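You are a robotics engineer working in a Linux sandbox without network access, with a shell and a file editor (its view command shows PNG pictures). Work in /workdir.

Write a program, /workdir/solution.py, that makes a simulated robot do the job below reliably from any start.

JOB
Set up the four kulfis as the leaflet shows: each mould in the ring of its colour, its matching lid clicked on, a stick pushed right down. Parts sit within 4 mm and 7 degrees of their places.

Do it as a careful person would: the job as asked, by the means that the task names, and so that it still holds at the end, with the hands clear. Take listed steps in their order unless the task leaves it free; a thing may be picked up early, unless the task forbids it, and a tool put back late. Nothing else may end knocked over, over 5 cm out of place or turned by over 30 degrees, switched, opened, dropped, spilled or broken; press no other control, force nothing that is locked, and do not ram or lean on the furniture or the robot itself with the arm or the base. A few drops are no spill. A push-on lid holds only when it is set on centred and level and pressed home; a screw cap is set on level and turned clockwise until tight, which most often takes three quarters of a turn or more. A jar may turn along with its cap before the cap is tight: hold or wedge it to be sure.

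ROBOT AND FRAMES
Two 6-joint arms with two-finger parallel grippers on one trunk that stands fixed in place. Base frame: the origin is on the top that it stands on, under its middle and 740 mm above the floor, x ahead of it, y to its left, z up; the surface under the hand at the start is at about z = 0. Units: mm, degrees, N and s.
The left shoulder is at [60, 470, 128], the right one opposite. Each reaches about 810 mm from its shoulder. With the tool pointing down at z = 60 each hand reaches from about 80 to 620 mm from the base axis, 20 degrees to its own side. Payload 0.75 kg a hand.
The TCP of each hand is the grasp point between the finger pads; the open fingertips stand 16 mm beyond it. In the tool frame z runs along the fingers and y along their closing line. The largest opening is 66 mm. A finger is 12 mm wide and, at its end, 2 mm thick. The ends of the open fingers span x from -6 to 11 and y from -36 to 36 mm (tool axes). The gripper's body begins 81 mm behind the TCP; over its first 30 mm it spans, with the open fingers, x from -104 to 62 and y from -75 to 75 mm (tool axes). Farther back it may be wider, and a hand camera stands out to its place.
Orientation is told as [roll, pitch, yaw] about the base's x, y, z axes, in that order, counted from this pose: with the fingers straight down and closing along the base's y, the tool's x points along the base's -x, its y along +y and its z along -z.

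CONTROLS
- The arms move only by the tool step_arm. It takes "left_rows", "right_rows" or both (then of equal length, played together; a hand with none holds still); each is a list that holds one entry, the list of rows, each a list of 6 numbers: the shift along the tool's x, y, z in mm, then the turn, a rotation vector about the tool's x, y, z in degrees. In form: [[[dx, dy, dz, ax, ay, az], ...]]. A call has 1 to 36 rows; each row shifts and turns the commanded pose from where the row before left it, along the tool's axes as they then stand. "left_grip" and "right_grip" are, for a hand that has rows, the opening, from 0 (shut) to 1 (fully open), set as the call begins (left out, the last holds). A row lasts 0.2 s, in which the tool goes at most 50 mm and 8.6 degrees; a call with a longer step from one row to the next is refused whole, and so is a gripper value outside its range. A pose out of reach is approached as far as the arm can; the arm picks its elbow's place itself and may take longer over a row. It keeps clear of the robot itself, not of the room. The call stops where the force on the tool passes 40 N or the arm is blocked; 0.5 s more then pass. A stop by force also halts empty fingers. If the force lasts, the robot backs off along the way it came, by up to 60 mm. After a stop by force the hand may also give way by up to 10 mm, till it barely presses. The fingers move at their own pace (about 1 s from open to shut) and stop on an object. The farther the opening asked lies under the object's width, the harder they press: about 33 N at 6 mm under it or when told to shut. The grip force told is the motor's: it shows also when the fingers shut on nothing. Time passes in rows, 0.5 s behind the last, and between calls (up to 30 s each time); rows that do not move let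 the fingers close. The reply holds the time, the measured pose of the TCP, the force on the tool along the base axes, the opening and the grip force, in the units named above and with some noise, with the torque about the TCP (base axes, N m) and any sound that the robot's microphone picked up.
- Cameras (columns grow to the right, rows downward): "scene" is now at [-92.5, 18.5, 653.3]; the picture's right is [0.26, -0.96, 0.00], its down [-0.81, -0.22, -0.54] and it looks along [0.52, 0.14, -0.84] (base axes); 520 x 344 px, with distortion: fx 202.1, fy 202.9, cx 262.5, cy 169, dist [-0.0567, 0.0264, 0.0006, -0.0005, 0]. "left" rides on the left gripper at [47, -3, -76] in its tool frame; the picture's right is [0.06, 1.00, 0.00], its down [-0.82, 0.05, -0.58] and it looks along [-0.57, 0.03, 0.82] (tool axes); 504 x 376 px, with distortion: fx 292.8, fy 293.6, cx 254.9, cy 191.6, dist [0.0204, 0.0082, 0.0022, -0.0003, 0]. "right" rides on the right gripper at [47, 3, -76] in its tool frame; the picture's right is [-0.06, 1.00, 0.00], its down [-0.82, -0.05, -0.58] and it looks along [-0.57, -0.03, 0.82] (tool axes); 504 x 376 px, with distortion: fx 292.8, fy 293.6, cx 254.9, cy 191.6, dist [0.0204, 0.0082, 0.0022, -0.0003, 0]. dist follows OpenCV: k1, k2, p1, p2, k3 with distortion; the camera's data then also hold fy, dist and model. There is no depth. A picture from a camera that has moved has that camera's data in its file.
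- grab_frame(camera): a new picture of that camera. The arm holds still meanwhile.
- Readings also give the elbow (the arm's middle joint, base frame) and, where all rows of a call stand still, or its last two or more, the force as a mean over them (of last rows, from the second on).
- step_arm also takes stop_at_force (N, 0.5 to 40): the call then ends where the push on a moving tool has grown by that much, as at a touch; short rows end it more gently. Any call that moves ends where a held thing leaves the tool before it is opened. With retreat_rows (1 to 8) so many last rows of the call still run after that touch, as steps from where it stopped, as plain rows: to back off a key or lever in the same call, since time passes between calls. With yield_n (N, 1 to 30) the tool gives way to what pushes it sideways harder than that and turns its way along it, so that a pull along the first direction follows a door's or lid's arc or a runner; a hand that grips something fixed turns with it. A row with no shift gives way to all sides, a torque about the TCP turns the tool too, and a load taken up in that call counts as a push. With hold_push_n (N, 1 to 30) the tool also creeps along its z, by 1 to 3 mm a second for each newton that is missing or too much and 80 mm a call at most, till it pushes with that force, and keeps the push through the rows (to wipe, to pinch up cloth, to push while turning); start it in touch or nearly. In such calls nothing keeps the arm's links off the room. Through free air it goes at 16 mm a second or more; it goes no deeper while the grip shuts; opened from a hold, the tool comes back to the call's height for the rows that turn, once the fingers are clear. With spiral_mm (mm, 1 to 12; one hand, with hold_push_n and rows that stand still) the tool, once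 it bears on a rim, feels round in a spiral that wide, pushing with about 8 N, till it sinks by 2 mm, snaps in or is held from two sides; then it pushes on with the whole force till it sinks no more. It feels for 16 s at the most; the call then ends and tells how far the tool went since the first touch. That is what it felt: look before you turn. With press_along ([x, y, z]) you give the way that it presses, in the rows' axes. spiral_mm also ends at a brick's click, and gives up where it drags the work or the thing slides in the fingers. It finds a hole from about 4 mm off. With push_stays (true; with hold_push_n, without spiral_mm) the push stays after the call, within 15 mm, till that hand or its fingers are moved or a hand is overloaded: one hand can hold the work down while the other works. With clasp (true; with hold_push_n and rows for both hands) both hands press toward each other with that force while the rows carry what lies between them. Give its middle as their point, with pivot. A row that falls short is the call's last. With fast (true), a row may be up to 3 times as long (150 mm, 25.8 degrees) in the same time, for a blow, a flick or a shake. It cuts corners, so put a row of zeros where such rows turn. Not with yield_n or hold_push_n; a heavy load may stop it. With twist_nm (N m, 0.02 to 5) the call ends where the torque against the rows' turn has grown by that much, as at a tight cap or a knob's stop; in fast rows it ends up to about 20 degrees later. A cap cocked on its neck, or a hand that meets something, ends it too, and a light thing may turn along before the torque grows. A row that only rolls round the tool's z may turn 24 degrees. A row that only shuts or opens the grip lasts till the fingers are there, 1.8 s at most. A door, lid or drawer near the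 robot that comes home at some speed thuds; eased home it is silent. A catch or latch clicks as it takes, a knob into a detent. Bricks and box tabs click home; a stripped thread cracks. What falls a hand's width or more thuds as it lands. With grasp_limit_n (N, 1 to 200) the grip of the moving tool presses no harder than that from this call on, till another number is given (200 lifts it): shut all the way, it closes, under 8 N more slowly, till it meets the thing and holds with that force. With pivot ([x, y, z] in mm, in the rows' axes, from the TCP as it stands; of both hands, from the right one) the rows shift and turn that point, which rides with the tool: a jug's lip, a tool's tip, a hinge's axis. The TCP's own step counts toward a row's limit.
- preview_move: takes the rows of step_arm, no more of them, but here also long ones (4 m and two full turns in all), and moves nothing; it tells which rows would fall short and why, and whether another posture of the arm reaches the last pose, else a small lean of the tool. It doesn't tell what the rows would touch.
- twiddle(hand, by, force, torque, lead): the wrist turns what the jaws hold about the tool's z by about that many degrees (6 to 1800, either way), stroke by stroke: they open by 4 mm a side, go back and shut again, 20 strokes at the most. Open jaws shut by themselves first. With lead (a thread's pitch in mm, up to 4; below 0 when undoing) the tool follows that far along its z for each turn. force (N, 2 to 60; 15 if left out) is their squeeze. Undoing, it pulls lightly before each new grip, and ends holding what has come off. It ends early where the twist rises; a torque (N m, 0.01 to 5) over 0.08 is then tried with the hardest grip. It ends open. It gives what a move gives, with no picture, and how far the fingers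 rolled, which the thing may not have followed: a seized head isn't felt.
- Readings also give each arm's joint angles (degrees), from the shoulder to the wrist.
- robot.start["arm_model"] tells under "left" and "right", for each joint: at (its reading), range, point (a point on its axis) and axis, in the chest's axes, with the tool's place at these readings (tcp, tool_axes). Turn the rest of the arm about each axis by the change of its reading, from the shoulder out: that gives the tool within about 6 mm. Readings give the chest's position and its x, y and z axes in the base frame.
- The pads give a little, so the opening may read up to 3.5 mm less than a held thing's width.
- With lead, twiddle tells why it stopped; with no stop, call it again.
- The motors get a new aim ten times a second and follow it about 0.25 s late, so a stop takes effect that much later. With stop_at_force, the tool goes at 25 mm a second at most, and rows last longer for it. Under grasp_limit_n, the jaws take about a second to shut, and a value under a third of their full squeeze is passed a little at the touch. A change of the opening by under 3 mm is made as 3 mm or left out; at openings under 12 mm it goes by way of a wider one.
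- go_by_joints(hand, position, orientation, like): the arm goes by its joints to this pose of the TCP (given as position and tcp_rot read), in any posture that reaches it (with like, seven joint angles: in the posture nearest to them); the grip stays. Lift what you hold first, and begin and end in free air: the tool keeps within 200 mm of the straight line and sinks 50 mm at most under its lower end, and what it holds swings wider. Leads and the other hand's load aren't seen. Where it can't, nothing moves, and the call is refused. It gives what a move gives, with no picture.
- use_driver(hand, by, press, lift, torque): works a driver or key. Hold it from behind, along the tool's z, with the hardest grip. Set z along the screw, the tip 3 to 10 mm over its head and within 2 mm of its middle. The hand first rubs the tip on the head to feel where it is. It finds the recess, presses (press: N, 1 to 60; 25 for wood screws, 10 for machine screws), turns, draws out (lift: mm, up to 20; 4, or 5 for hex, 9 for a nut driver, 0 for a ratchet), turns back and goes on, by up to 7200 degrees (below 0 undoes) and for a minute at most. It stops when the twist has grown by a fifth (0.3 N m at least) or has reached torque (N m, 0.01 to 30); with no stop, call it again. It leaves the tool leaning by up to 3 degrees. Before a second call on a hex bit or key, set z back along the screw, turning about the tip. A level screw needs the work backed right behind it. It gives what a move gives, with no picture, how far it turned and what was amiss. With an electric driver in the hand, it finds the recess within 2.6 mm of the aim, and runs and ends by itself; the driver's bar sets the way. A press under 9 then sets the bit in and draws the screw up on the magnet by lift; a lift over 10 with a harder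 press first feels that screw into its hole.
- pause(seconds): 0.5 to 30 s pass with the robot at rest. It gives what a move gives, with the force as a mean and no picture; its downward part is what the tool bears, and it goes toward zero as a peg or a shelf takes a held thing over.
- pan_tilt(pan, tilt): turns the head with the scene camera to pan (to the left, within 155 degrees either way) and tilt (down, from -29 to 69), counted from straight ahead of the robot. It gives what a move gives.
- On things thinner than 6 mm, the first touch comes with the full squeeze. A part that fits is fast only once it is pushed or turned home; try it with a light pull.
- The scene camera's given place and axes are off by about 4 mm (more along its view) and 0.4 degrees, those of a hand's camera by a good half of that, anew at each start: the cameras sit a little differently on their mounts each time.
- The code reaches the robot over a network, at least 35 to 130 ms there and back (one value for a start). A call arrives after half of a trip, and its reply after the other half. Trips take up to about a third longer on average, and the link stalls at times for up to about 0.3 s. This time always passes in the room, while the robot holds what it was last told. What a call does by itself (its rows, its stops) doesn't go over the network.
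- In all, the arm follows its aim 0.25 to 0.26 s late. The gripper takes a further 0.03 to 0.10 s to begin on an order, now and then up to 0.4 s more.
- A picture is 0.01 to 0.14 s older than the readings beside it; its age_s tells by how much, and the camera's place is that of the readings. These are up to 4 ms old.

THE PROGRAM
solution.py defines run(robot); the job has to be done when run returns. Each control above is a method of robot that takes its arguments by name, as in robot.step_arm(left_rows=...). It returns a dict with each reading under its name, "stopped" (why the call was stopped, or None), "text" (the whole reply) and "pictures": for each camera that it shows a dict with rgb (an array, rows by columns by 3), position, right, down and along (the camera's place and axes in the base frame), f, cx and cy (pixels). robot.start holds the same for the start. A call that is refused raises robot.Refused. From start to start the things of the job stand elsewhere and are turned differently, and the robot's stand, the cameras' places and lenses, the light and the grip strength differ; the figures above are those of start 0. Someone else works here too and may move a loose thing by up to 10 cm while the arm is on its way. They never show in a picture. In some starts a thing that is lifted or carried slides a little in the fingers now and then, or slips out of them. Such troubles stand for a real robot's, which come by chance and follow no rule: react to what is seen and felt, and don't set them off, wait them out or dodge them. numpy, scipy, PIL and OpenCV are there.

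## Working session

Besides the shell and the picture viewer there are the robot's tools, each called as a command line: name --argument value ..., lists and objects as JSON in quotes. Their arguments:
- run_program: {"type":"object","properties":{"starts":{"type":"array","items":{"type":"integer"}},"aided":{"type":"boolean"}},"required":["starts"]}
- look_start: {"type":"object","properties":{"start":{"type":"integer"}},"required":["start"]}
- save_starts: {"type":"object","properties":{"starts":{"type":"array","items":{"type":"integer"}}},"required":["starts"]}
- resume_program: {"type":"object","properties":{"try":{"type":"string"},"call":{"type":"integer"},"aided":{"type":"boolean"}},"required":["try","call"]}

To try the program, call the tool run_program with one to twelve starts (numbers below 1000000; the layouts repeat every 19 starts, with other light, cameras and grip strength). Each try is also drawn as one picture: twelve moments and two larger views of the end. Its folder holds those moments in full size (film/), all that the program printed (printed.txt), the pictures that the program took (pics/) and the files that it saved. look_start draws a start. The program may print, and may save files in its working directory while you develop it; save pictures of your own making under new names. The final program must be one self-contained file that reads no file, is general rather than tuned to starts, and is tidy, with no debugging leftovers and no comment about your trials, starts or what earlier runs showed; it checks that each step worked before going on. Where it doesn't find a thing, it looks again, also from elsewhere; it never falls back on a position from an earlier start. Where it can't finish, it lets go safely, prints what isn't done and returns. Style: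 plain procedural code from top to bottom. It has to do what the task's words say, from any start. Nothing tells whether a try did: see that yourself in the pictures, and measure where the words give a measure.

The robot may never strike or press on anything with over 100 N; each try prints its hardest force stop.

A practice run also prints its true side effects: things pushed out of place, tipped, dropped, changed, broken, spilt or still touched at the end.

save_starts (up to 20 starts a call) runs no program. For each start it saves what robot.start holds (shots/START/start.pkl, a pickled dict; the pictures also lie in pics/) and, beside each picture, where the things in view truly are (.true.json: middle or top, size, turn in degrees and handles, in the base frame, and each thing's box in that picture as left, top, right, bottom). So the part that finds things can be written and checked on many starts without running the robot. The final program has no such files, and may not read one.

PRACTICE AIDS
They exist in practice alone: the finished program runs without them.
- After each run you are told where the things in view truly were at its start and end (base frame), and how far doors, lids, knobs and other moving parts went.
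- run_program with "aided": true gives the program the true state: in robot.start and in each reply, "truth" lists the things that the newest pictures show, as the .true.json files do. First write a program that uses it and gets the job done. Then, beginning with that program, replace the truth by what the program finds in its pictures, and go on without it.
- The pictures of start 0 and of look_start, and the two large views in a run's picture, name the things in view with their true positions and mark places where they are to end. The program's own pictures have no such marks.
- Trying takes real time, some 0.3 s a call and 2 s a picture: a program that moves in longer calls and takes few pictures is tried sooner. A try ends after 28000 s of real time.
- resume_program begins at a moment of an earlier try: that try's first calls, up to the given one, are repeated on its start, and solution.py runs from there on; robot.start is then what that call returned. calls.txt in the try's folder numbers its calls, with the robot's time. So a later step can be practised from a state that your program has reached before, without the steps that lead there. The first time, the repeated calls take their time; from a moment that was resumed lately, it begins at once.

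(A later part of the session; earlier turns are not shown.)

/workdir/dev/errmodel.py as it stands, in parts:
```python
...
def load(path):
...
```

```bash
cd /workdir && cat dev/t_settle.py && grep -v '!!' runs/006_start13/printed.txt | tail -40; cat dev/vis0.py dev/fit_stand0.py dev/errmodel.py dev/fing.py dev/mont.py; cat shots/13/pics/*scene.true.json | head -c 5000
```

```text
def run(robot):
    wake(spy(robot))
    rng = np.random.default_rng(1)
    for h in HANDS:
        follow(h, [joints_for(h, np.array([300, -400. * MIRROR[h], 350]), TOOL_DOWN)])
    for h in HANDS:
        s = MIRROR[h]
        for p, tilt in (([330, -300 * s, 200], 0), ([330, -40 * s, 190], 15), ([330, 90 * s, 200], 45)):
            p = np.array(p, float); az = np.degrees(np.arctan2(*(p - shoulder(h))[1::-1]))
            R = about(2, az) @ about(1, -tilt) @ TOOL_DOWN
            follow(h, [joints_for(h, p, R)]); learn_bias(h)
            for k in range(3):
                g = p + rng.uniform(-4, 4, 3) * (k > 0); e = []
                for i in range(6):
                    follow(h, [joints_for(h, g, R)], 12); learn_bias(h); e.append(length(hand_pose(h)[0] - g))
                print(h, tilt, np.array(e), arms[h]['bias'])
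            e = []
            for i in range(8):
                g = g - UP * 3
                follow(h, [joints_for(h, g, R)], 12); learn_bias(h); e.append(hand_pose(h)[0] - g)
            print(np.array(e).T)
        # press on the table
        p = np.array([170, -250. * s, 40]); az = np.degrees(np.arctan2(*(p - shoulder(h))[1::-1]))
        R = about(2, az + 40) @ about(1, -12) @ TOOL_DOWN
        grip(h, 20)
        follow(h, [joints_for(h, p + UP * 150, R)]); slide(h, p - UP * 25, R, 25); settle(h, p - UP * 25, R)
        for z in list(range(12, -40, -3)) + [-20, -5, 20]:
            g = np.r_[p[:2], z]; follow(h, [joints_for(h, g, R)], 12, rest=2)
            a = arms[h]; tcp, tool, P, A = chain(h, a['q'])
            tau = np.cross(A, tcp - P) @ a['force'] / 1000 + A @ np.array(world['reply'][h + '_wrist_torque'])
            print(z, hand_pose(h)[0], a['force'], 'e', a['command'] - a['q'] - sag(h, a['q']), 'tau', tau)
        slide(h, p + UP * 200, R, 30); grip(h, 66)
        follow(h, [joints_for(h, np.array([300, -400. * MIRROR[h], 350]), TOOL_DOWN)])
    dump()
20 [169.82 249.01  21.92] [-0.48 -0.34 -1.33] e [-0.27  0.05 -0.39 -0.08  0.13 -0.02] tau [0.09 0.37 0.33 0.13 0.04 0.04]
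right 0 [1.34 0.83 0.91 1.26 0.66 0.55] [ 0.06 -0.54  0.1  -0.03  0.27  0.51]
right 0 [0.64 1.39 0.81 1.29 1.12 1.58] [ 0.21 -0.59  0.25 -0.21  0.24  0.52]
right 0 [0.35 0.27 0.34 0.32 1.1  0.74] [ 0.22 -0.59  0.25 -0.02  0.3   0.53]
[[ 0.13 -0.17  0.26 -0.37 -0.05  0.36 -1.17 -0.37]
 [ 0.67  0.27  0.88  0.37  0.45 -0.58  0.87  0.57]
 [ 1.96  0.76  0.05 -0.84 -0.14 -0.41 -0.03 -0.94]]
right 15 [1.79 1.52 1.58 2.33 1.38 0.62] [ 0.28 -0.34  0.38 -0.41 -0.14  0.52]
right 15 [1.56 1.38 2.09 0.96 1.07 1.71] [ 0.04 -0.28  0.38 -0.37  0.07  0.48]
right 15 [1.25 1.75 1.08 1.86 2.62 0.79] [ 0.19 -0.28  0.1  -0.33  0.14  0.37]
[[ 0.3   0.22 -0.64 -0.44 -0.44 -0.97  0.42 -0.76]
 [ 0.27  0.46  0.26  0.26  0.36  0.82  0.16  0.18]
 [ 0.12  0.42  1.72 -1.68  0.22  1.62  0.92  0.92]]
right 45 [0.42 2.2  0.56 1.89 0.92 0.83] [ 0.1  -0.26  0.02 -0.7   0.31  0.78]
right 45 [1.39 1.46 1.56 1.21 0.87 1.84] [-0.02 -0.14  0.21 -0.43  0.4   0.58]
right 45 [4.26 1.49 0.62 0.59 0.24 0.41] [-0.06 -0.18 -0.04 -0.85  0.18  0.98]
[[ 0.25  0.39 -0.04 -0.42 -0.31  0.08  0.28 -0.71]
 [ 0.85  0.03  0.57  0.53 -0.1  -0.49 -0.29  1.28]
 [ 1.01 -0.89  1.12  0.48  1.16 -2.31 -0.01  0.71]]
12 [ 170.05 -250.79   11.72] [-0.18  0.49  1.26] e [ 0.47  0.    0.54 -0.08  0.09  0.96] tau [ 0.08 -0.28 -0.38  0.08 -0.02  0.02]
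9 [ 170.45 -249.79    8.72] [ 0.25 -0.05  1.6 ] e [ 0.59 -0.17  0.56 -0.03  0.14  0.64] tau [-0.1  -0.33 -0.35  0.02 -0.01  0.05]
6 [ 169.95 -249.99    5.22] [0.03 0.37 1.28] e [ 0.27 -0.21  0.62 -0.13  0.23  0.99] tau [ 0.02 -0.3  -0.39  0.05 -0.04  0.01]
3 [ 170.04 -249.86    4.32] [-0.95 -3.3  13.01] e [ 0.21  0.19  0.77 -0.09 -0.26  0.95] tau [-0.14 -2.5  -1.38  0.05  0.61  0.03]
0 [ 170.23 -249.7     4.22] [-2.77 -9.39 28.68] e [ 0.62  0.77  0.93 -0.14 -0.9   1.03] tau [-0.33 -5.26 -2.14  0.    1.78  0.03]
-3 [ 170.03 -249.9     4.42] [ -3.31 -14.25  37.92] e [ 0. -0. -0.  0.  0.  0.] tau [-0.84 -7.67 -3.16 -0.09  1.7   0.02]
-6 [ 170.12 -249.85    4.42] [ -6.13 -16.03  41.16] e [ 0.  0. -0.  0.  0.  0.] tau [-0.44 -8.14 -2.68  0.08  2.26  0.04]
-9 [ 170.02 -249.85    4.42] [-1.2 -1.7  7.4] e [0. 0. 0. 0. 0. 0.] tau [ 0.04 -1.44 -0.74  0.11  0.36  0.05]
-12 [ 170.   -249.69    4.42] [-1.1 -5.   8.5] e [ 0. -0. -0.  0. -0.  0.] tau [-0.29 -1.4   0.13 -0.16  0.81  0.  ]
-15 [ 170.06 -249.71    4.52] [-0.3 -3.3  6.1] e [ 0.  0. -0.  0.  0.  0.] tau [-0.24 -1.08 -0.14 -0.19  0.45 -0.05]
-18 [ 169.98 -249.6     4.42] [-0.7 -3.1  5.9] e [ 0. -0. -0.  0.  0.  0.] tau [-0.13 -1.02 -0.06 -0.1   0.5  -0.04]
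-21 [ 169.72 -248.74    4.52] [0.3 0.2 4.3] e [ 0. -0. -0.  0.  0.  0.] tau [-0.07 -1.04 -1.11  0.09 -0.14  0.03]
-24 [ 169.95 -248.43    4.52] [-0.3 -0.8  3.7] e [0. 0. 0. 0. 0. 0.] tau [ 0.01 -0.76 -0.48  0.01  0.12 -0.02]
-27 [ 170.03 -248.11    4.72] [-1.  -3.2  4.5] e [ 0. -0. -0.  0.  0.  0.] tau [-0.15 -0.71  0.31 -0.09  0.5   0.02]
-30 [ 170.07 -247.87    4.73] [-1.1 -2.9  5.9] e [ 0. -0. -0.  0.  0.  0.] tau [-0.05 -1.01 -0.04 -0.05  0.52 -0.  ]
-33 [ 170.11 -247.72    4.83] [-1.6 -3.3  5. ] e [ 0. -0. -0.  0. -0.  0.] tau [-0.02 -0.73  0.42 -0.02  0.66  0.03]
-36 [ 170.   -247.14    4.93] [-0.4 -0.8  5. ] e [ 0. -0.  0.  0.  0.  0.] tau [ 0.06 -1.08 -0.77  0.03  0.11 -0.05]
-39 [ 170.28 -246.62    4.93] [-1.5 -2.4  5.2] e [ 0. -0. -0.  0. -0.  0.] tau [ 0.09 -0.9  -0.   -0.01  0.47 -0.02]
-20 [ 170.39 -246.67    4.93] [-1.1 -3.   7.3] e [ 0. -0. -0.  0.  0.  0.] tau [-0.04 -1.33 -0.33 -0.07  0.51 -0.04]
-5 [ 170.76 -246.85    4.63] [ -4.76 -14.68  36.05] e [ 0.  0.  0.  0. -0.  0.] tau [-0.56 -7.13 -2.3  -0.04  1.93  0.02]
20 [ 170.31 -250.84   20.52] [ 0.27 -0.24 -1.99] e [ 0.65 -0.17 -0.54 -0.48  0.02  1.19] tau [-0.05  0.46  0.49 -0.09  0.03 -0.04]
import numpy as np, cv2
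from scipy.spatial.transform import Rotation as Rot
from scipy.ndimage import map_coordinates
def project(c,P):
    d=(np.asarray(P,float)-c['p'])@c['R']; z=np.maximum(d[...,2],1.0); x=d[...,0]/z; y=d[...,1]/z
    k1,k2,p1,p2,k3=c['dist']; r=np.minimum(x*x+y*y,4); g=1+k1*r+k2*r*r
    return np.stack([c['f']*(x*g+2*p1*x*y+p2*(r+2*x*x))+c['cx'],c['fy']*(y*g+p1*(r+2*y*y)+2*p2*x*y)+c['cy']],-1)
def cam(pic):
    c=dict(pic); c['p']=np.array(pic['position'],float)
    c['R']=Rot.from_matrix(np.array([pic['right'],pic['down'],pic['along']]).T).as_matrix()
    return c
def white(rgb):
    a=rgb.reshape(-1,3).astype(float)+2; l=a.min(1); k=(l>np.percentile(l,55))&(a.max(1)<250)
    w=np.exp(np.median(np.log(a[k]/a[k][:,1:2]),0)); return w
def chroma(rgb,w):
    a=np.log((cv2.GaussianBlur(rgb.astype(np.float32),(0,0),0.6)/w+6))
    return np.dstack([a[...,0]-a[...,1],a[...,2]-a[...,1],a[...,1]]).astype(np.float32)
def sample(img,uv):
    s=uv.shape[:-1]; m=uv.reshape(-1,2).astype(np.float32); n=len(m); m=np.resize(m,((n+999)//1000*1000,2)).reshape(-1,1000,2)
    o=cv2.remap(img,m,None,cv2.INTER_LINEAR,borderMode=cv2.BORDER_REPLICATE)
    return o.reshape((-1,)+img.shape[2:])[:n].reshape(s+img.shape[2:])
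def circle(c,r,n=48):
    t=np.arange(n)*2*np.pi/n; u=np.c_[np.cos(t),np.sin(t),0*t]
    return np.asarray(c)+r*u,u
def edge_fine(img,uv,nrm,w=4):
    s=np.arange(-w,w+0.01,0.5); pr=sample(img,uv[:,None]+nrm[:,None]*s[None,:,None])
    a=pr[:,:3].mean(1); b=pr[:,-3:].mean(1); d=b-a; n2=(d*d).sum(1)
    f=((pr-a[:,None])*d[:,None]).sum(2)/np.maximum(n2,1e-6)[:,None]
    off=(0.5-np.clip(f,0,1)).sum(1)*0.5
    return off,np.sqrt(n2),a,b
import sys; sys.path.insert(0,'/workdir/dev')
from kin import *; from vis0 import *
import pickle
from scipy.optimize import least_squares
np.set_printoptions(precision=2,suppress=True,linewidth=170)
NAMES=['yellow','green','pink','brown']
def masks(ch):
    u,v,l=ch[...,0],ch[...,1],ch[...,2]
    return [(u>0.08)&(v<-0.45)&(l>4.3),(u<-0.12)&(v<-0.3),(u>0.2)&(v>0.08),(u>0.15)&(v<0.03)&(v>-0.4)&(l<5.0)&(l>3.6)]
def moved(c,x):
    d=dict(c); d['p']=c['p']+x[:3]; d['R']=Rot.from_rotvec(x[3:6],degrees=True).as_matrix()@c['R']; return d
def fit(pic,st,G=(70,29,20.5),free=False,w=None):
    c=cam(pic); rgb=pic['rgb']; w=white(rgb) if w is None else w; ch=chroma(rgb,w); M=[m.astype(np.float32) for m in masks(ch)]
    A=rz(st['yaw']); o=np.array(st['centre'][:2]+[49.])
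    def pts(G,k,r): 
        P,u=circle([(k-1.5)*G[0],0,0],r,60); return o+P@A.T,u@A.T
    best=None
    B=[cv2.GaussianBlur(m,(0,0),2) for m in M]
    U=[project(c,pts(G,k,25)[0][::3]) for k in range(4)];V=[project(c,pts(G,k,10)[0][::3]) for k in range(4)]
    g=np.stack(np.meshgrid(np.arange(-48,49,2),np.arange(-48,49,2)),-1).reshape(-1,1,2)
    sc=sum(sample(B[k],U[k][None]+g).mean(1)-sample(B[k],V[k][None]+g).mean(1) for k in range(4))
    sh=g[sc.argmax(),0]
    x=np.r_[0,0,0,np.degrees(c['R']@np.array([sh[1],-sh[0],0])/c['f'])*0.8,G]
    dark=cv2.dilate((rgb.max(2)<0.3*np.percentile(rgb.max(2),85)).astype(np.uint8),np.ones((9,9))).astype(np.float32)
    img=rgb.astype(np.float32)
    spec=[(k,j) for k in range(4) for j in (1,2)]
    def allp(x): return np.vstack([pts(x[6:],k,x[6+j])[0] for k,j in spec])
    UU=np.vstack([pts(G,k,1)[1]*(1 if j==1 else -1) for k,j in spec]); K=np.repeat([k for k,j in spec],60)
    for it,W in enumerate((12,10,6,4,0,0,0)):
        cc=moved(c,x); P=allp(x); uv=project(cc,P); t=project(cc,P+np.cross(UU,[0,0,1])*0.1)-uv; n=t[:,::-1]*[1,-1]; n/=np.linalg.norm(n,axis=1)[:,None]
        n*=np.sign((n*(project(cc,P+UU*0.1)-uv)).sum(1))[:,None]
        ok=(uv[:,0]>5)&(uv[:,0]<498)&(uv[:,1]>5)&(uv[:,1]<370)
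        s=np.arange(-max(W,3),max(W,3)+1.)
        pr=np.zeros((len(uv),len(s)))
        for k in range(4): pr[K==k]=sample(cv2.GaussianBlur(M[k],(0,0),1),uv[K==k][:,None]+n[K==k][:,None]*s[None,:,None])
        gr=pr[:,:-2]-pr[:,2:]; off=s[1:-1][gr.argmax(1)]; ok&=gr.max(1)>0.35
        if W==0:
            off,con,a,b=edge_fine(img,uv,n,3); ok&=(con>25)&(sample(dark,uv)<0.1)
        if ok.sum()<60: return None
        tgt=uv+n*off[:,None]
        def res(y):
            return np.r_[((project(moved(c,y),allp(y))-tgt)*n).sum(1)[ok],y[:3]/30,y[3:6]/5,(y[6:]-G)*([100,100,100] if not(free and W==0) else [100,0.01,0.01])]
        r=least_squares(res,x,loss='cauchy',f_scale=1.5 if W else 0.3); x=r.x
    e=res(x)[:ok.sum()]
    cov=np.linalg.inv(r.jac.T@r.jac)*0.3**2
    return dict(cam=moved(c,x),x=x,n=ok.sum(),mad=np.median(abs(e)),uv=project(moved(c,x),allp(x)),ok=ok,sd=np.sqrt(np.diag(cov))[:6],K=K,ch=ch,cov=cov[:6,:6],w=w)
if __name__=='__main__':
    from mont import mont
    ims=[]
    for s in (13,2):
        L=pickle.load(open(f'/workdir/runs/004_start{s}/log.pkl','rb'))
        st=[t for t in L[0]['r']['truth'] if t['name']=='kulfi stand'][0]
        for e in L:
            if e['kind']=='snap':
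                f=fit(e['pic'],st,free=True)
                if f is None: continue
                print(s,e['cam'],f['x'],f['n'],round(f['mad'],2),f['sd'],f['w'])
                im=e['pic']['rgb'][:,:,::-1].copy()
                for u,k in zip(f['uv'],f['ok']):
                    if k: cv2.circle(im,tuple(np.round(u).astype(int)),0,(0,0,255),-1)
                ims.append(im)
    mont(ims[::8][:9],'/workdir/v/a.png',3,1)
import sys; sys.path.insert(0,'/workdir/dev')
from fit_stand0 import *
import os
def load(path):
    if os.path.exists(path+'.fit'): return pickle.load(open(path+'.fit','rb'))
    L=pickle.load(open(path,'rb')); st=[t for t in L[0]['r']['truth'] if t['name']=='kulfi stand'][0]; D=[]
    hist={'left':[],'right':[]}
    for e in L:
        if e['kind']=='move': hist[e['h']].append(qread(e['r'],e['h']))
        if e['kind']=='snap' and e['cam']!='scene':
            f=fit(e['pic'],st,G=(70,29,21.2))
            if f is None or f['n']<220 or f['mad']>0.2: continue
            h=e['cam']; c=cam(e['pic']); p,R=pread(e['r'],h)
            q=ik(h,p,R)
            if q is None: continue
            D.append(dict(h=h,q=q,c0=(c['p'],c['R']),c=(f['cam']['p'],f['cam']['R']),cov=f['cov'],dq=hist[h][-1]-hist[h][-2] if len(hist[h])>1 else np.zeros(6),r=e['r']))
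    pickle.dump((st,D),open(path+'.fit','wb')); return st,D
def grav(h,q):
    p,R,P,A=fk(h,q,True); w=P[3]; e=P[2]
    ms=[(0.8,(P[1]+e)/2,2),(0.75,(e+w)/2,4),(0.9,w+R[:,2]*70,6)]
    t=np.zeros(6)
    for m,c,n in ms: t[:n]+=(np.cross(A,c-P)[:n,2])*-9.81*m/1000
    return t
if __name__=='__main__':
  for path in sys.argv[1:]:
    st,D=load(path); o=np.array(st['centre'][:2]+[49.])
    for h in ('left','right'):
      Dh=[d for d in D if d['h']==h]
      for name,use in (('off',[0,1]),('off+sag',[0,1,2]),('+back',[0,1,2,3]),('+base',[0,1,2,4]),('+gain',[0,1,2,5])):
        def res(x,raw=False):
            X=np.zeros((6,6)); X[use]=x[4:].reshape(-1,6); out=[]
            for d in Dh:
                q=d['q']; p,R=fk(h,q); mp=R.T@(d['c0'][0]-p); mR=R.T@d['c0'][1]
                p,R=fk(h,q+X[0]+X[2]*grav(h,q)+X[3]*np.sign(d['dq'])+X[5]*(q-[45,20,60,0,100,0])/50)
                B=Rot.from_rotvec(X[4,3:],degrees=True).as_matrix(); p=sh(h)+B@(p-sh(h))+X[4,:3]; R=B@R
                cp=p+R@(mp+X[1,:3]); cR=R@Rot.from_rotvec(X[1,3:],degrees=True).as_matrix()@mR
                A=rz(x[2]); tp=o+A@(d['c'][0]-o)*(1+x[3]/70)+[x[0],x[1],0]; tR=A@d['c'][1]
                e=np.r_[cp-tp,Rot.from_matrix(cR@tR.T).as_rotvec(degrees=True)]
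                if raw: out.append(np.r_[e[:3]+np.cross(np.radians(e[3:]),p-cp),e[3:]]); continue
                out.append(np.linalg.solve(np.linalg.cholesky(d['cov']+np.diag([.3,.3,.3,.05,.05,.05])**2),e))
            if raw: return np.array(out)
            pr=np.array([[3]*6,[2,2,2,.3,.3,.3],[1]*6,[1]*6,[5,5,5,1,1,1],[1]*6])[use].ravel()
            return np.r_[np.ravel(out),x[:3]/0.3,x[3]/3,x[4:]/pr]
        r=least_squares(res,np.zeros(4+6*len(use)),loss='soft_l1')
        print(path[-20:],h,len(Dh),name,'cost',round(r.cost),r.x[:4],'rms',np.sqrt((res(r.x,True)**2).mean(0)))
        for row in r.x[4:].reshape(-1,6): print('      ',row)
import sys; sys.path.insert(0,'/workdir/dev')
from kin import *; from vis0 import *
import pickle
from scipy.optimize import least_squares
np.set_printoptions(precision=2,suppress=True,linewidth=170)
def rays(c,uv):
    K=np.array([[c['f'],0,c['cx']],[0,c['fy'],c['cy']],[0,0,1]])
    n=cv2.undistortPoints(np.asarray(uv,float).reshape(-1,1,2),K,np.asarray(c['dist'],float))[:,0]
    return np.c_[n,np.ones(len(n))]
def lines(pic,A,B,sg):
    img=pic['rgb'].astype(np.float32); out=[]
    segs=[(A,A+np.array([sg*70,19+sg*4.])),(A,B),(B,B+np.array([sg*40,110.]))]
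    c=cam(pic)
    for k,(a,b) in enumerate(segs):
        for W in (9,4,3):
            t=np.linspace(0.2,0.8 if k==1 else 1,30)[:,None]; uv=a+(b-a)*t; n=(b-a)[::-1]*[1,-1]; n=np.tile(n/np.linalg.norm(n),(30,1))
            off,con,_,_=edge_fine(img,uv,n,W); ok=con>60
            if ok.sum()<8: return None
            co=least_squares(lambda x:(x[0]+x[1]*t[:,0]-off)[ok],[0,0],loss='cauchy',f_scale=0.3).x
            a,b=a+n[0]*co[0],b+n[0]*(co[0]+co[1])
        r=rays(c,[a,b]); out.append(np.cross(r[0],r[1]))
    A=np.cross(out[0],out[1]);B=np.cross(out[1],out[2])
    return A/A[2],B/B[2],[o/np.linalg.norm(o) for o in out]
G={'left':[((156,121),(160,147)),((353,133),(348,158))],'right':[((152,136),(158,161)),((352,124),(348,151))]}
for h in ('left','right'):
    M=[];C=[]
    for s in range(19):
        d=pickle.load(open(f'/workdir/shots/{s}/start.pkl','rb')); pic=d['pictures'][h]; p,R=pread(d,h); c=cam(pic)
        M.append(np.r_[R.T@(c['p']-p),Rot.from_matrix(R.T@c['R']).as_rotvec(degrees=True)])
        o=[lines(pic,np.array(a,float),np.array(b,float),sg) for (a,b),sg in zip(G[h],(-1,1))]
        if any(x is None for x in o): continue
        C.append(np.r_[o[0][0][:2],o[0][1][:2],o[1][0][:2],o[1][1][:2]]*293+[254.9,191.6]*4); print(h,s,C[-1])
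    print('mount',np.mean(M,0),np.std(M,0)); print('mean',np.median(C,0),np.std(C,0))
    m=np.mean(M,0); Rm=Rot.from_rotvec(m[3:],degrees=True).as_matrix(); N=(np.median(C,0).reshape(4,2)-[254.9,191.6])/293
    for n,y in zip(N,(-33,-33,33,33)):
        d=Rm@np.r_[n,1]; print('  on pad plane',m[:3]+d*(y-m[1])/d[1])
import sys,cv2,numpy as np,os
def mont(files,out,cols=3,scale=1,rot=False):
    ims=[]
    for f in files:
        im=cv2.imread(f) if isinstance(f,str) else f
        if rot: im=im[::-1,::-1].copy()
        im=cv2.resize(im,None,fx=scale,fy=scale,interpolation=cv2.INTER_CUBIC if scale>=1 else cv2.INTER_AREA)
        if isinstance(f,str): cv2.putText(im,os.path.basename(f)[:-4],(3,14),0,0.5,(0,255,255),1)
        ims.append(im)
    H=max(i.shape[0] for i in ims);W=max(i.shape[1] for i in ims)
    ims=[cv2.copyMakeBorder(i,0,H-i.shape[0],0,W-i.shape[1],0) for i in ims]
    while len(ims)%cols: ims.append(ims[0]*0)
    cv2.imwrite(out,np.vstack([np.hstack(ims[i:i+cols]) for i in range(0,len(ims),cols)]))
if __name__=='__main__':
    mont(sys.argv[4:],sys.argv[1],int(sys.argv[2]),abs(float(sys.argv[3])),float(sys.argv[3])<0)
{"time_s": 0.0, "things": [{"name": "kulfi stand", "centre": [417.0, 128.0, 25.0], "size": [300.0, 80.0, 49.0], "yaw": -80.0, "tilt": 0, "foot_top_z": [0.0, 49.0], "box": [237, 119, 337, 161]}, {"name": "mango mould", "centre": [314.0, 548.0, 19.0], "size": [46.0, 46.0, 80.0], "yaw": -179.0, "tilt": 84, "foot_top_z": [-17.0, 56.0], "box": [139, 119, 169, 137]}, {"name": "bamboo stick", "centre": [492.0, -129.0, 67.0], "size": [6.0, 6.0, 115.0], "yaw": -90.0, "tilt": 0, "foot_top_z": [9.0, 124.0], "box": [372, 125, 381, 143]}, {"name": "pistachio mould", "centre": [457.0, 348.0, 49.0], "size": [46.0, 46.0, 80.0], "yaw": 43.0, "tilt": 0, "foot_top_z":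 [9.0, 89.0], "box": [218, 94, 233, 120]}, {"name": "bamboo stick", "centre": [492.0, -169.0, 67.0], "size": [6.0, 6.0, 115.0], "yaw": -90.0, "tilt": 0, "foot_top_z": [9.0, 124.0], "box": [386, 126, 399, 146]}, {"name": "rose mould", "centre": [371.0, 408.0, 49.0], "size": [46.0, 46.0, 80.0], "yaw": -25.0, "tilt": 0, "foot_top_z": [9.0, 89.0], "box": [188, 106, 206, 133]}, {"name": "bamboo stick", "centre": [491.0, -209.0, 67.0], "size": [6.0, 6.0, 115.0], "yaw": -90.0, "tilt": 0, "foot_top_z": [9.0, 124.0], "box": [397, 129, 414, 151]}, {"name": "chocolate mould", "centre": [450.0, 430.0, 49.0], "size": [46.0, 46.0, 80.0], "yaw": 45.0, "tilt": 0, "foot_top_z": [9.0, 89.0], "box": [194, 89, 211, 115]}, {"name": "bamboo stick", "centre": [491.0, -249.0, 67.0], "size": [6.0, 6.0, 115.0], "yaw": -90.0, "tilt": 0, "foot_top_z": [9.0, 124.0], "box": [410, 134, 429, 154]}, {"name": "yellow mould lid", "centre": [316.0, -259.0, 20.0], "size": [54.0, 54.0, 21.0], "yaw": -135.0, "tilt": 0, "foot_top_z": [9.0, 30.0], "box": [399, 197, 421, 217]}, {"name": "green mould lid", "centre": [406.0, -142.0, 20.0], "size": [54.0, 54.0, 21.0], "yaw": -90.0, "tilt": 0, "foot_top_z": [9.0, 30.0], "box": [361, 160, 381, 177]}, {"name": "pink mould lid", "centre": [325.0, -106.0, 20.0], "size": [54.0, 54.0, 21.0], "yaw": -176.0, "tilt": 0, "foot_top_z": [9.0, 30.0], "box": [345, 178, 365, 197]}, {"name": "brown mould lid", "centre": [424.0, -243.0, 20.0], "size": [54.0, 54.0, 21.0], "yaw": 100.0, "tilt": 0, "foot_top_z": [9.0, 30.0], "box": [396, 165, 416, 182]}, {"name": "stick board", "centre": [396.0, -189.0, 17.0], "size": [190.0, 240.0, 33.0], "yaw": -90.0, "tilt": 0, "foot_top_z": [0.0, 33.0], "box": [347, 138, 419, 224]}, {"name": "kulfi leaflet", "centre": [618.0, 149.0, 133.0], "size":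 [420.0, 193.0, 265.0], "yaw": -90.0, "tilt": 0, "foot_top_z": [0.0, 265.0], "box": [233, 9, 385, 136]}, {"name": "mould board", "centre": [377.0, 414.0, 5.0], "size": [190.0, 200.0, 9.0], "yaw": -89.0, "tilt": 0, "foot_top_z": [0.0, 9.0], "box": [162, 102, 237, 159]}]}
```

View /workdir/start0/pics/000_scene.png

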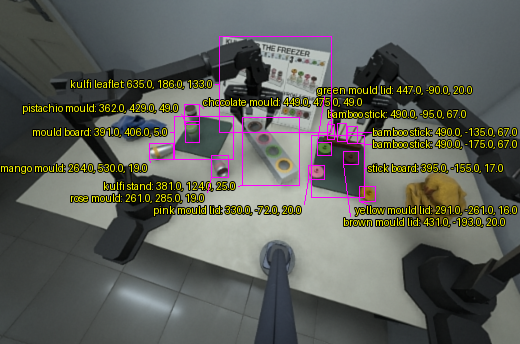

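```bash
cd /workdir && ls runs/003_start0/pics | grep png; ls runs/003_start0; ls v; python3 - <<'E'
import pickle,json,glob
import numpy as np
for s in range(19):
    T={}
    for f in glob.glob(f'shots/{s}/pics/*.true.json'):
        for i,t in enumerate(json.load(open(f))['things']):
            T[(t['name'],tuple(t['centre']))]=t
    o=[]
    for (n,c),t in T.items():
        if n=='kulfi stand': print(s,'stand',c[:2],t['yaw'])
    print('   M',[(n[:4],*map(int,c),int(t['tilt']),int(t['yaw'])) for (n,c),t in T.items() if n.endswith('mould')])
    print('   L',[(n[:4],*map(int,c),int(t['tilt'])) for (n,c),t in T.items() if n.endswith('lid')])
    print('   S',[(*map(int,c[:2]),) for (n,c),t in T.items() if n.endswith('stick')], [(n,c[:2],t['yaw']) for (n,c),t in T.items() if 'board' in n or 'leaf' in n])
E
```

```text
000_left.png
000_right.png
000_scene.png
003_left.png
006_left.png
008_left.png
010_left.png
012_left.png
016_left.png
019_left.png
022_left.png
025_left.png
029_scene.png
032_right.png
036_right.png
038_right.png
040_right.png
calls.txt
film
film.png
pics
printed.txt
snap_001_left_leaf.pkl
snap_002_left_leaf2.pkl
snap_003_left_leaf3.pkl
snap_004_left_leaf4.pkl
snap_005_left_leaf5.pkl
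snap_006_left_mould.pkl
snap_007_left_lying.pkl
snap_008_left_lying.pkl
snap_009_left_stand.pkl
snap_010_scene_all.pkl
snap_011_right_lid.pkl
snap_012_right_stick.pkl
snap_013_right_stick.pkl
snap_014_right_stick.pkl
solution.py
a.png
b.png
c.png
sc_a.png
sc_b.png
0 stand (381.0, 124.0) 45.0
   M [('mang', 264, 530, 19, 84, 51), ('pist', 362, 429, 49, 0, 84), ('rose', 261, 285, 19, 84, -51), ('choc', 449, 475, 49, 0, 39)]
   L [('yell', 291, -261, 16, 13), ('gree', 447, -90, 20, 0), ('pink', 330, -72, 20, 0), ('brow', 431, -193, 20, 0)]
   S [(490, -95), (490, -135), (490, -175), (490, -215)] [('stick board', (395.0, -155.0), -90.0), ('mould board', (391.0, 406.0), -91.0), ('kulfi leaflet', (635.0, 186.0), -91.0)]
1 stand (381.0, 185.0) 130.0
   M [('mang', 394, 509, 49, 0, -51), ('pist', 465, 421, 49, 0, -61), ('rose', 314, 490, 49, 0, 137), ('choc', 477, 564, 49, 0, -163)]
   L [('yell', 305, -195, 20, 0), ('gree', 413, -5, 19, 20), ('pink', 316, -58, 20, 0), ('brow', 404, -152, 20, 0)]
   S [(490, -45), (490, -85), (490, -125), (490, -165)] [('stick board', (395.0, -105.0), -90.0), ('kulfi leaflet', (630.0, 180.0), -90.0), ('mould board', (393.0, 488.0), -97.0)]
2 stand (311.0, 88.0) -33.0
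   M [('mang', 273, 505, 20, 84, -161), ('pist', 348, 316, 49, 0, -149), ('rose', 263, 350, 49, 0, 117), ('choc', 364, 396, 49, 0, -172)]
   L [('yell', 266, -252, 20, 0), ('gree', 337, -143, 20, 0), ('pink', 266, -158, 20, 0), ('brow', 381, -308, 18, 16)]
   S [(440, -145), (440, -185), (440, -225), (440, -265)] [('stick board', (345.0, -205.0), -90.0), ('kulfi leaflet', (591.0, 63.0), -91.0), ('mould board', (332.0, 375.0), -86.0)]
3 stand (304.0, 139.0) 3.0
   M [('mang', 344, 327, 49, 0, 17), ('pist', 409, 285, 49, 0, 4), ('rose', 215, 305, 19, 84, 93), ('choc', 364, 491, 19, 84, 12)]
   L [('yell', 266, -252, 20, 0), ('gree', 354, -158, 20, 0), ('pink', 269, -112, 20, 0), ('brow', 338, -266, 20, 0)]
   S [(440, -145), (440, -185), (440, -225), (440, -265)] [('stick board', (345.0, -205.0), -90.0), ('kulfi leaflet', (590.0, 92.0), -89.0), ('mould board', (359.0, 355.0), -94.0)]
4 stand (310.0, 95.0) 111.0
   M [('mang', 217, 487, 40, 0, 58), ('pist', 418, 364, 49, 0, 151), ('rose', 301, 385, 49, 0, 138), ('choc', 352, 466, 49, 0, 14)]
   L [('yell', 248, -271, 20, 0), ('gree', 379, -136, 20, 0), ('pink', 266, -158, 20, 0), ('brow', 384, -260, 20, 0)]
   S [(440, -145), (440, -185), (440, -225), (440, -265)] [('stick board', (345.0, -205.0), -90.0), ('kulfi leaflet', (583.0, 26.0), -90.0), ('mould board', (334.0, 378.0), -90.0)]
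5 stand (361.0, 14.0) 144.0
   M [('mang', 295, 328, 49, 0, 17), ('pist', 473, 318, 49, 0, 46), ('rose', 254, 249, 19, 84, 113), ('choc', 425, 399, 49, 0, -145)]
   L [('yell', 288, -355, 16, 13), ('gree', 392, -198, 20, 0), ('pink', 316, -208, 20, 0), ('brow', 435, -306, 20, 0)]
   S [(490, -195), (490, -235), (490, -275), (490, -315)] [('kulfi leaflet', (632.0, 93.0), -91.0), ('stick board', (395.0, -255.0), -90.0), ('mould board', (392.0, 315.0), -88.0)]
6 stand (363.0, -14.0) 115.0
   M [('mang', 343, 360, 49, 0, -89), ('pist', 425, 219, 49, 0, -80), ('rose', 330, 195, 49, 0, -116), ('choc', 453, 358, 49, 0, 110)]
   L [('yell', 322, -410, 17, 16), ('gree', 414, -242, 20, 0), ('pink', 316, -258, 20, 0), ('brow', 438, -384, 20, 0)]
   S [(490, -245), (490, -285), (490, -325), (490, -365)] [('stick board', (395.0, -305.0), -90.0), ('kulfi leaflet', (633.0, 25.0), -92.0), ('mould board', (397.0, 271.0), -94.0)]
7 stand (308.0, -4.0) 163.0
   M [('mang', 288, 412, 49, 0, 79), ('pist', 335, 269, 49, 0, 81), ('rose', 269, 330, 49, 0, 92), ('choc', 426, 397, 49, 0, -67)]
   L [('yell', 266, -252, 20, 0), ('gree', 391, -144, 20, 0), ('pink', 266, -158, 20, 0), ('brow', 354, -252, 20, 0)]
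   S [(440, -145), (440, -185), (440, -225), (440, -265)] [('stick board', (345.0, -205.0), -90.0), ('kulfi leaflet', (589.0, 100.0), -92.0), ('mould board', (351.0, 357.0), -88.0)]
8 stand (354.0, 173.0) -60.0
   M [('mang', 316, 537, 49, 0, 48), ('pist', 462, 343, 19, 84, 179), ('rose', 341, 400, 49, 0, 35), ('choc', 411, 480, 49, 0, -120)]
   L [('yell', 243, -202, 17, 15), ('gree', 354, -58, 20, 0), ('pink', 274, -53, 20, 0), ('brow', 380, -206, 18, 18)]
   S [(440, -45), (440, -85), (440, -125), (440, -165)] [('stick board', (345.0, -105.0), -90.0), ('kulfi leaflet', (582.0, 151.0), -89.0), ('mould board', (344.0, 465.0), -83.0)]
9 stand (357.0, 50.0) 42.0
   M [('mang', 338, 354, 49, 0, 76), ('pist', 453, 297, 49, 0, 163), ('rose', 345, 268, 49, 0, 89), ('choc', 398, 419, 49, 0, -178)]
   L [('yell', 316, -302, 20, 0), ('gree', 432, -191, 20, 0), ('pink', 327, -165, 20, 0), ('brow', 420, -323, 20, 0)]
   S [(490, -195), (490, -235), (490, -275), (490, -315)] [('stick board', (395.0, -255.0), -90.0), ('mould board', (368.0, 336.0), -78.0), ('kulfi leaflet', (643.0, 13.0), -90.0)]
10 stand (316.0, 138.0) -22.0
   M [('mang', 276, 455, 49, 0, 83), ('pist', 390, 318, 49, 0, -90), ('rose', 309, 314, 49, 0, 37), ('choc', 372, 435, 49, 0, -169)]
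   L [('yell', 266, -252, 20, 0), ('gree', 354, -158, 20, 0), ('pink', 279, -137, 20, 0), ('brow', 354, -252, 20, 0)]
   S [(440, -145), (440, -185), (440, -225), (440, -265)] [('stick board', (345.0, -205.0), -90.0), ('kulfi leaflet', (588.0, 88.0), -90.0), ('mould board', (340.0, 365.0), -90.0)]
11 stand (335.0, 165.0) 147.0
   M [('mang', 336, 457, 49, 0, -86), ('pist', 362, 359, 49, 0, 63), ('rose', 253, 378, 19, 84, -90), ('choc', 457, 501, 49, 0, 24)]
   L [('yell', 308, -210, 20, 0), ('gree', 404, -108, 20, 0), ('pink', 316, -108, 20, 0), ('brow', 429, -259, 17, 16)]
   S [(490, -95), (490, -135), (490, -175), (490, -215)] [('stick board', (395.0, -155.0), -90.0), ('kulfi leaflet', (631.0, 210.0), -92.0), ('mould board', (390.0, 414.0), -86.0)]
12 stand (326.0, 89.0) -39.0
   M [('mang', 246, 443, 49, 0, -50), ('pist', 381, 298, 49, 0, 27), ('rose', 251, 357, 49, 0, 146), ('choc', 354, 407, 49, 0, -12)]
   L [('yell', 249, -237, 20, 0), ('gree', 348, -154, 20, 0), ('pink', 266, -120, 20, 0), ('brow', 337, -247, 20, 0)]
   S [(435, -152), (430, -191), (425, -231), (420, -271)] [('kulfi leaflet', (590.0, 66.0), -91.0), ('stick board', (333.0, -200.0), -97.0), ('mould board', (340.0, 365.0), -90.0)]
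13 stand (417.0, 128.0) -80.0
   M [('mang', 314, 548, 19, 84, -179), ('pist', 457, 348, 49, 0, 43), ('rose', 371, 408, 49, 0, -25), ('choc', 450, 430, 49, 0, 45)]
   L [('yell', 316, -259, 20, 0), ('gree', 406, -142, 20, 0), ('pink', 325, -106, 20, 0), ('brow', 424, -243, 20, 0)]
   S [(492, -129), (492, -169), (491, -209), (491, -249)] [('stick board', (396.0, -189.0), -90.0), ('kulfi leaflet', (618.0, 149.0), -90.0), ('mould board', (377.0, 414.0), -89.0)]
14 stand (301.0, 119.0) -178.0
   M [('mang', 324, 424, 49, 0, -173), ('pist', 363, 338, 49, 0, 99), ('rose', 252, 293, 49, 0, 121), ('choc', 387, 471, 19, 84, 8)]
   L [('yell', 256, -278, 20, 0), ('gree', 354, -158, 20, 0), ('pink', 266, -158, 20, 0), ('brow', 354, -252, 20, 0)]
   S [(440, -145), (440, -185), (440, -225), (440, -265)] [('stick board', (345.0, -205.0), -90.0), ('kulfi leaflet', (595.0, 117.0), -90.0), ('mould board', (339.0, 331.0), -84.0)]
15 stand (317.0, 62.0) -178.0
   M [('mang', 215, 560, 20, 84, -92), ('pist', 355, 417, 49, 0, 82), ('rose', 251, 439, 49, 0, 73), ('choc', 413, 566, 49, 0, 135)]
   L [('yell', 294, -208, 17, 16), ('gree', 380, -41, 20, 0), ('pink', 278, -49, 20, 0), ('brow', 391, -177, 20, 0)]
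   S [(436, -41), (437, -81), (438, -121), (439, -161)] [('kulfi leaflet', (580.0, 180.0), -90.0), ('stick board', (342.0, -103.0), -89.0), ('mould board', (350.0, 480.0), -93.0)]
16 stand (296.0, 143.0) 173.0
   M [('mang', 259, 439, 49, 0, 161), ('pist', 427, 385, 49, 0, 174), ('rose', 331, 215, 23, 79, 170), ('choc', 454, 503, 20, 84, 8)]
   L [('yell', 266, -252, 20, 0), ('gree', 354, -158, 20, 0), ('pink', 266, -158, 20, 0), ('brow', 347, -292, 20, 0)]
   S [(440, -145), (440, -185), (440, -225), (440, -265)] [('stick board', (345.0, -205.0), -90.0), ('kulfi leaflet', (571.0, 135.0), -91.0), ('mould board', (351.0, 366.0), -88.0)]
17 stand (309.0, 172.0) 41.0
   M [('mang', 335, 614, 19, 84, -14), ('pist', 394, 387, 49, 0, 56), ('rose', 272, 381, 49, 0, 23), ('choc', 384, 600, 19, 84, 17)]
   L [('yell', 245, -199, 17, 16), ('gree', 386, -24, 20, 0), ('pink', 272, -24, 20, 0), ('brow', 382, -174, 20, 0)]
   S [(440, -45), (440, -85), (440, -125), (440, -165)] [('stick board', (345.0, -105.0), -90.0), ('kulfi leaflet', (574.0, 252.0), -92.0), ('mould board', (340.0, 465.0), -90.0)]
18 stand (344.0, 113.0) 4.0
   M [('mang', 307, 386, 49, 0, 76), ('pist', 458, 225, 49, 0, -38), ('rose', 333, 281, 49, 0, 89), ('choc', 425, 373, 49, 0, -16)]
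   L [('yell', 316, -302, 20, 0), ('gree', 445, -210, 20, 0), ('pink', 363, -185, 20, 0), ('brow', 406, -333, 20, 0)]
   S [(490, -195), (490, -235), (490, -275), (490, -315)] [('stick board', (395.0, -255.0), -90.0), ('mould board', (394.0, 304.0), -88.0), ('kulfi leaflet', (633.0, 39.0), -91.0)]
```

```bash
cd /workdir && P=runs/003_start0/pics; python3 dev/mont.py v/a.png 3 -1.3 $P/016_left.png $P/019_left.png $P/022_left.png $P/025_left.png $P/032_right.png $P/036_right.png $P/038_right.png $P/040_right.png $P/029_scene.png; python3 dev/mont.py v/b.png 2 -1.8 $P/006_left.png $P/008_left.png $P/010_left.png $P/012_left.png
```

```text
(no output)
```

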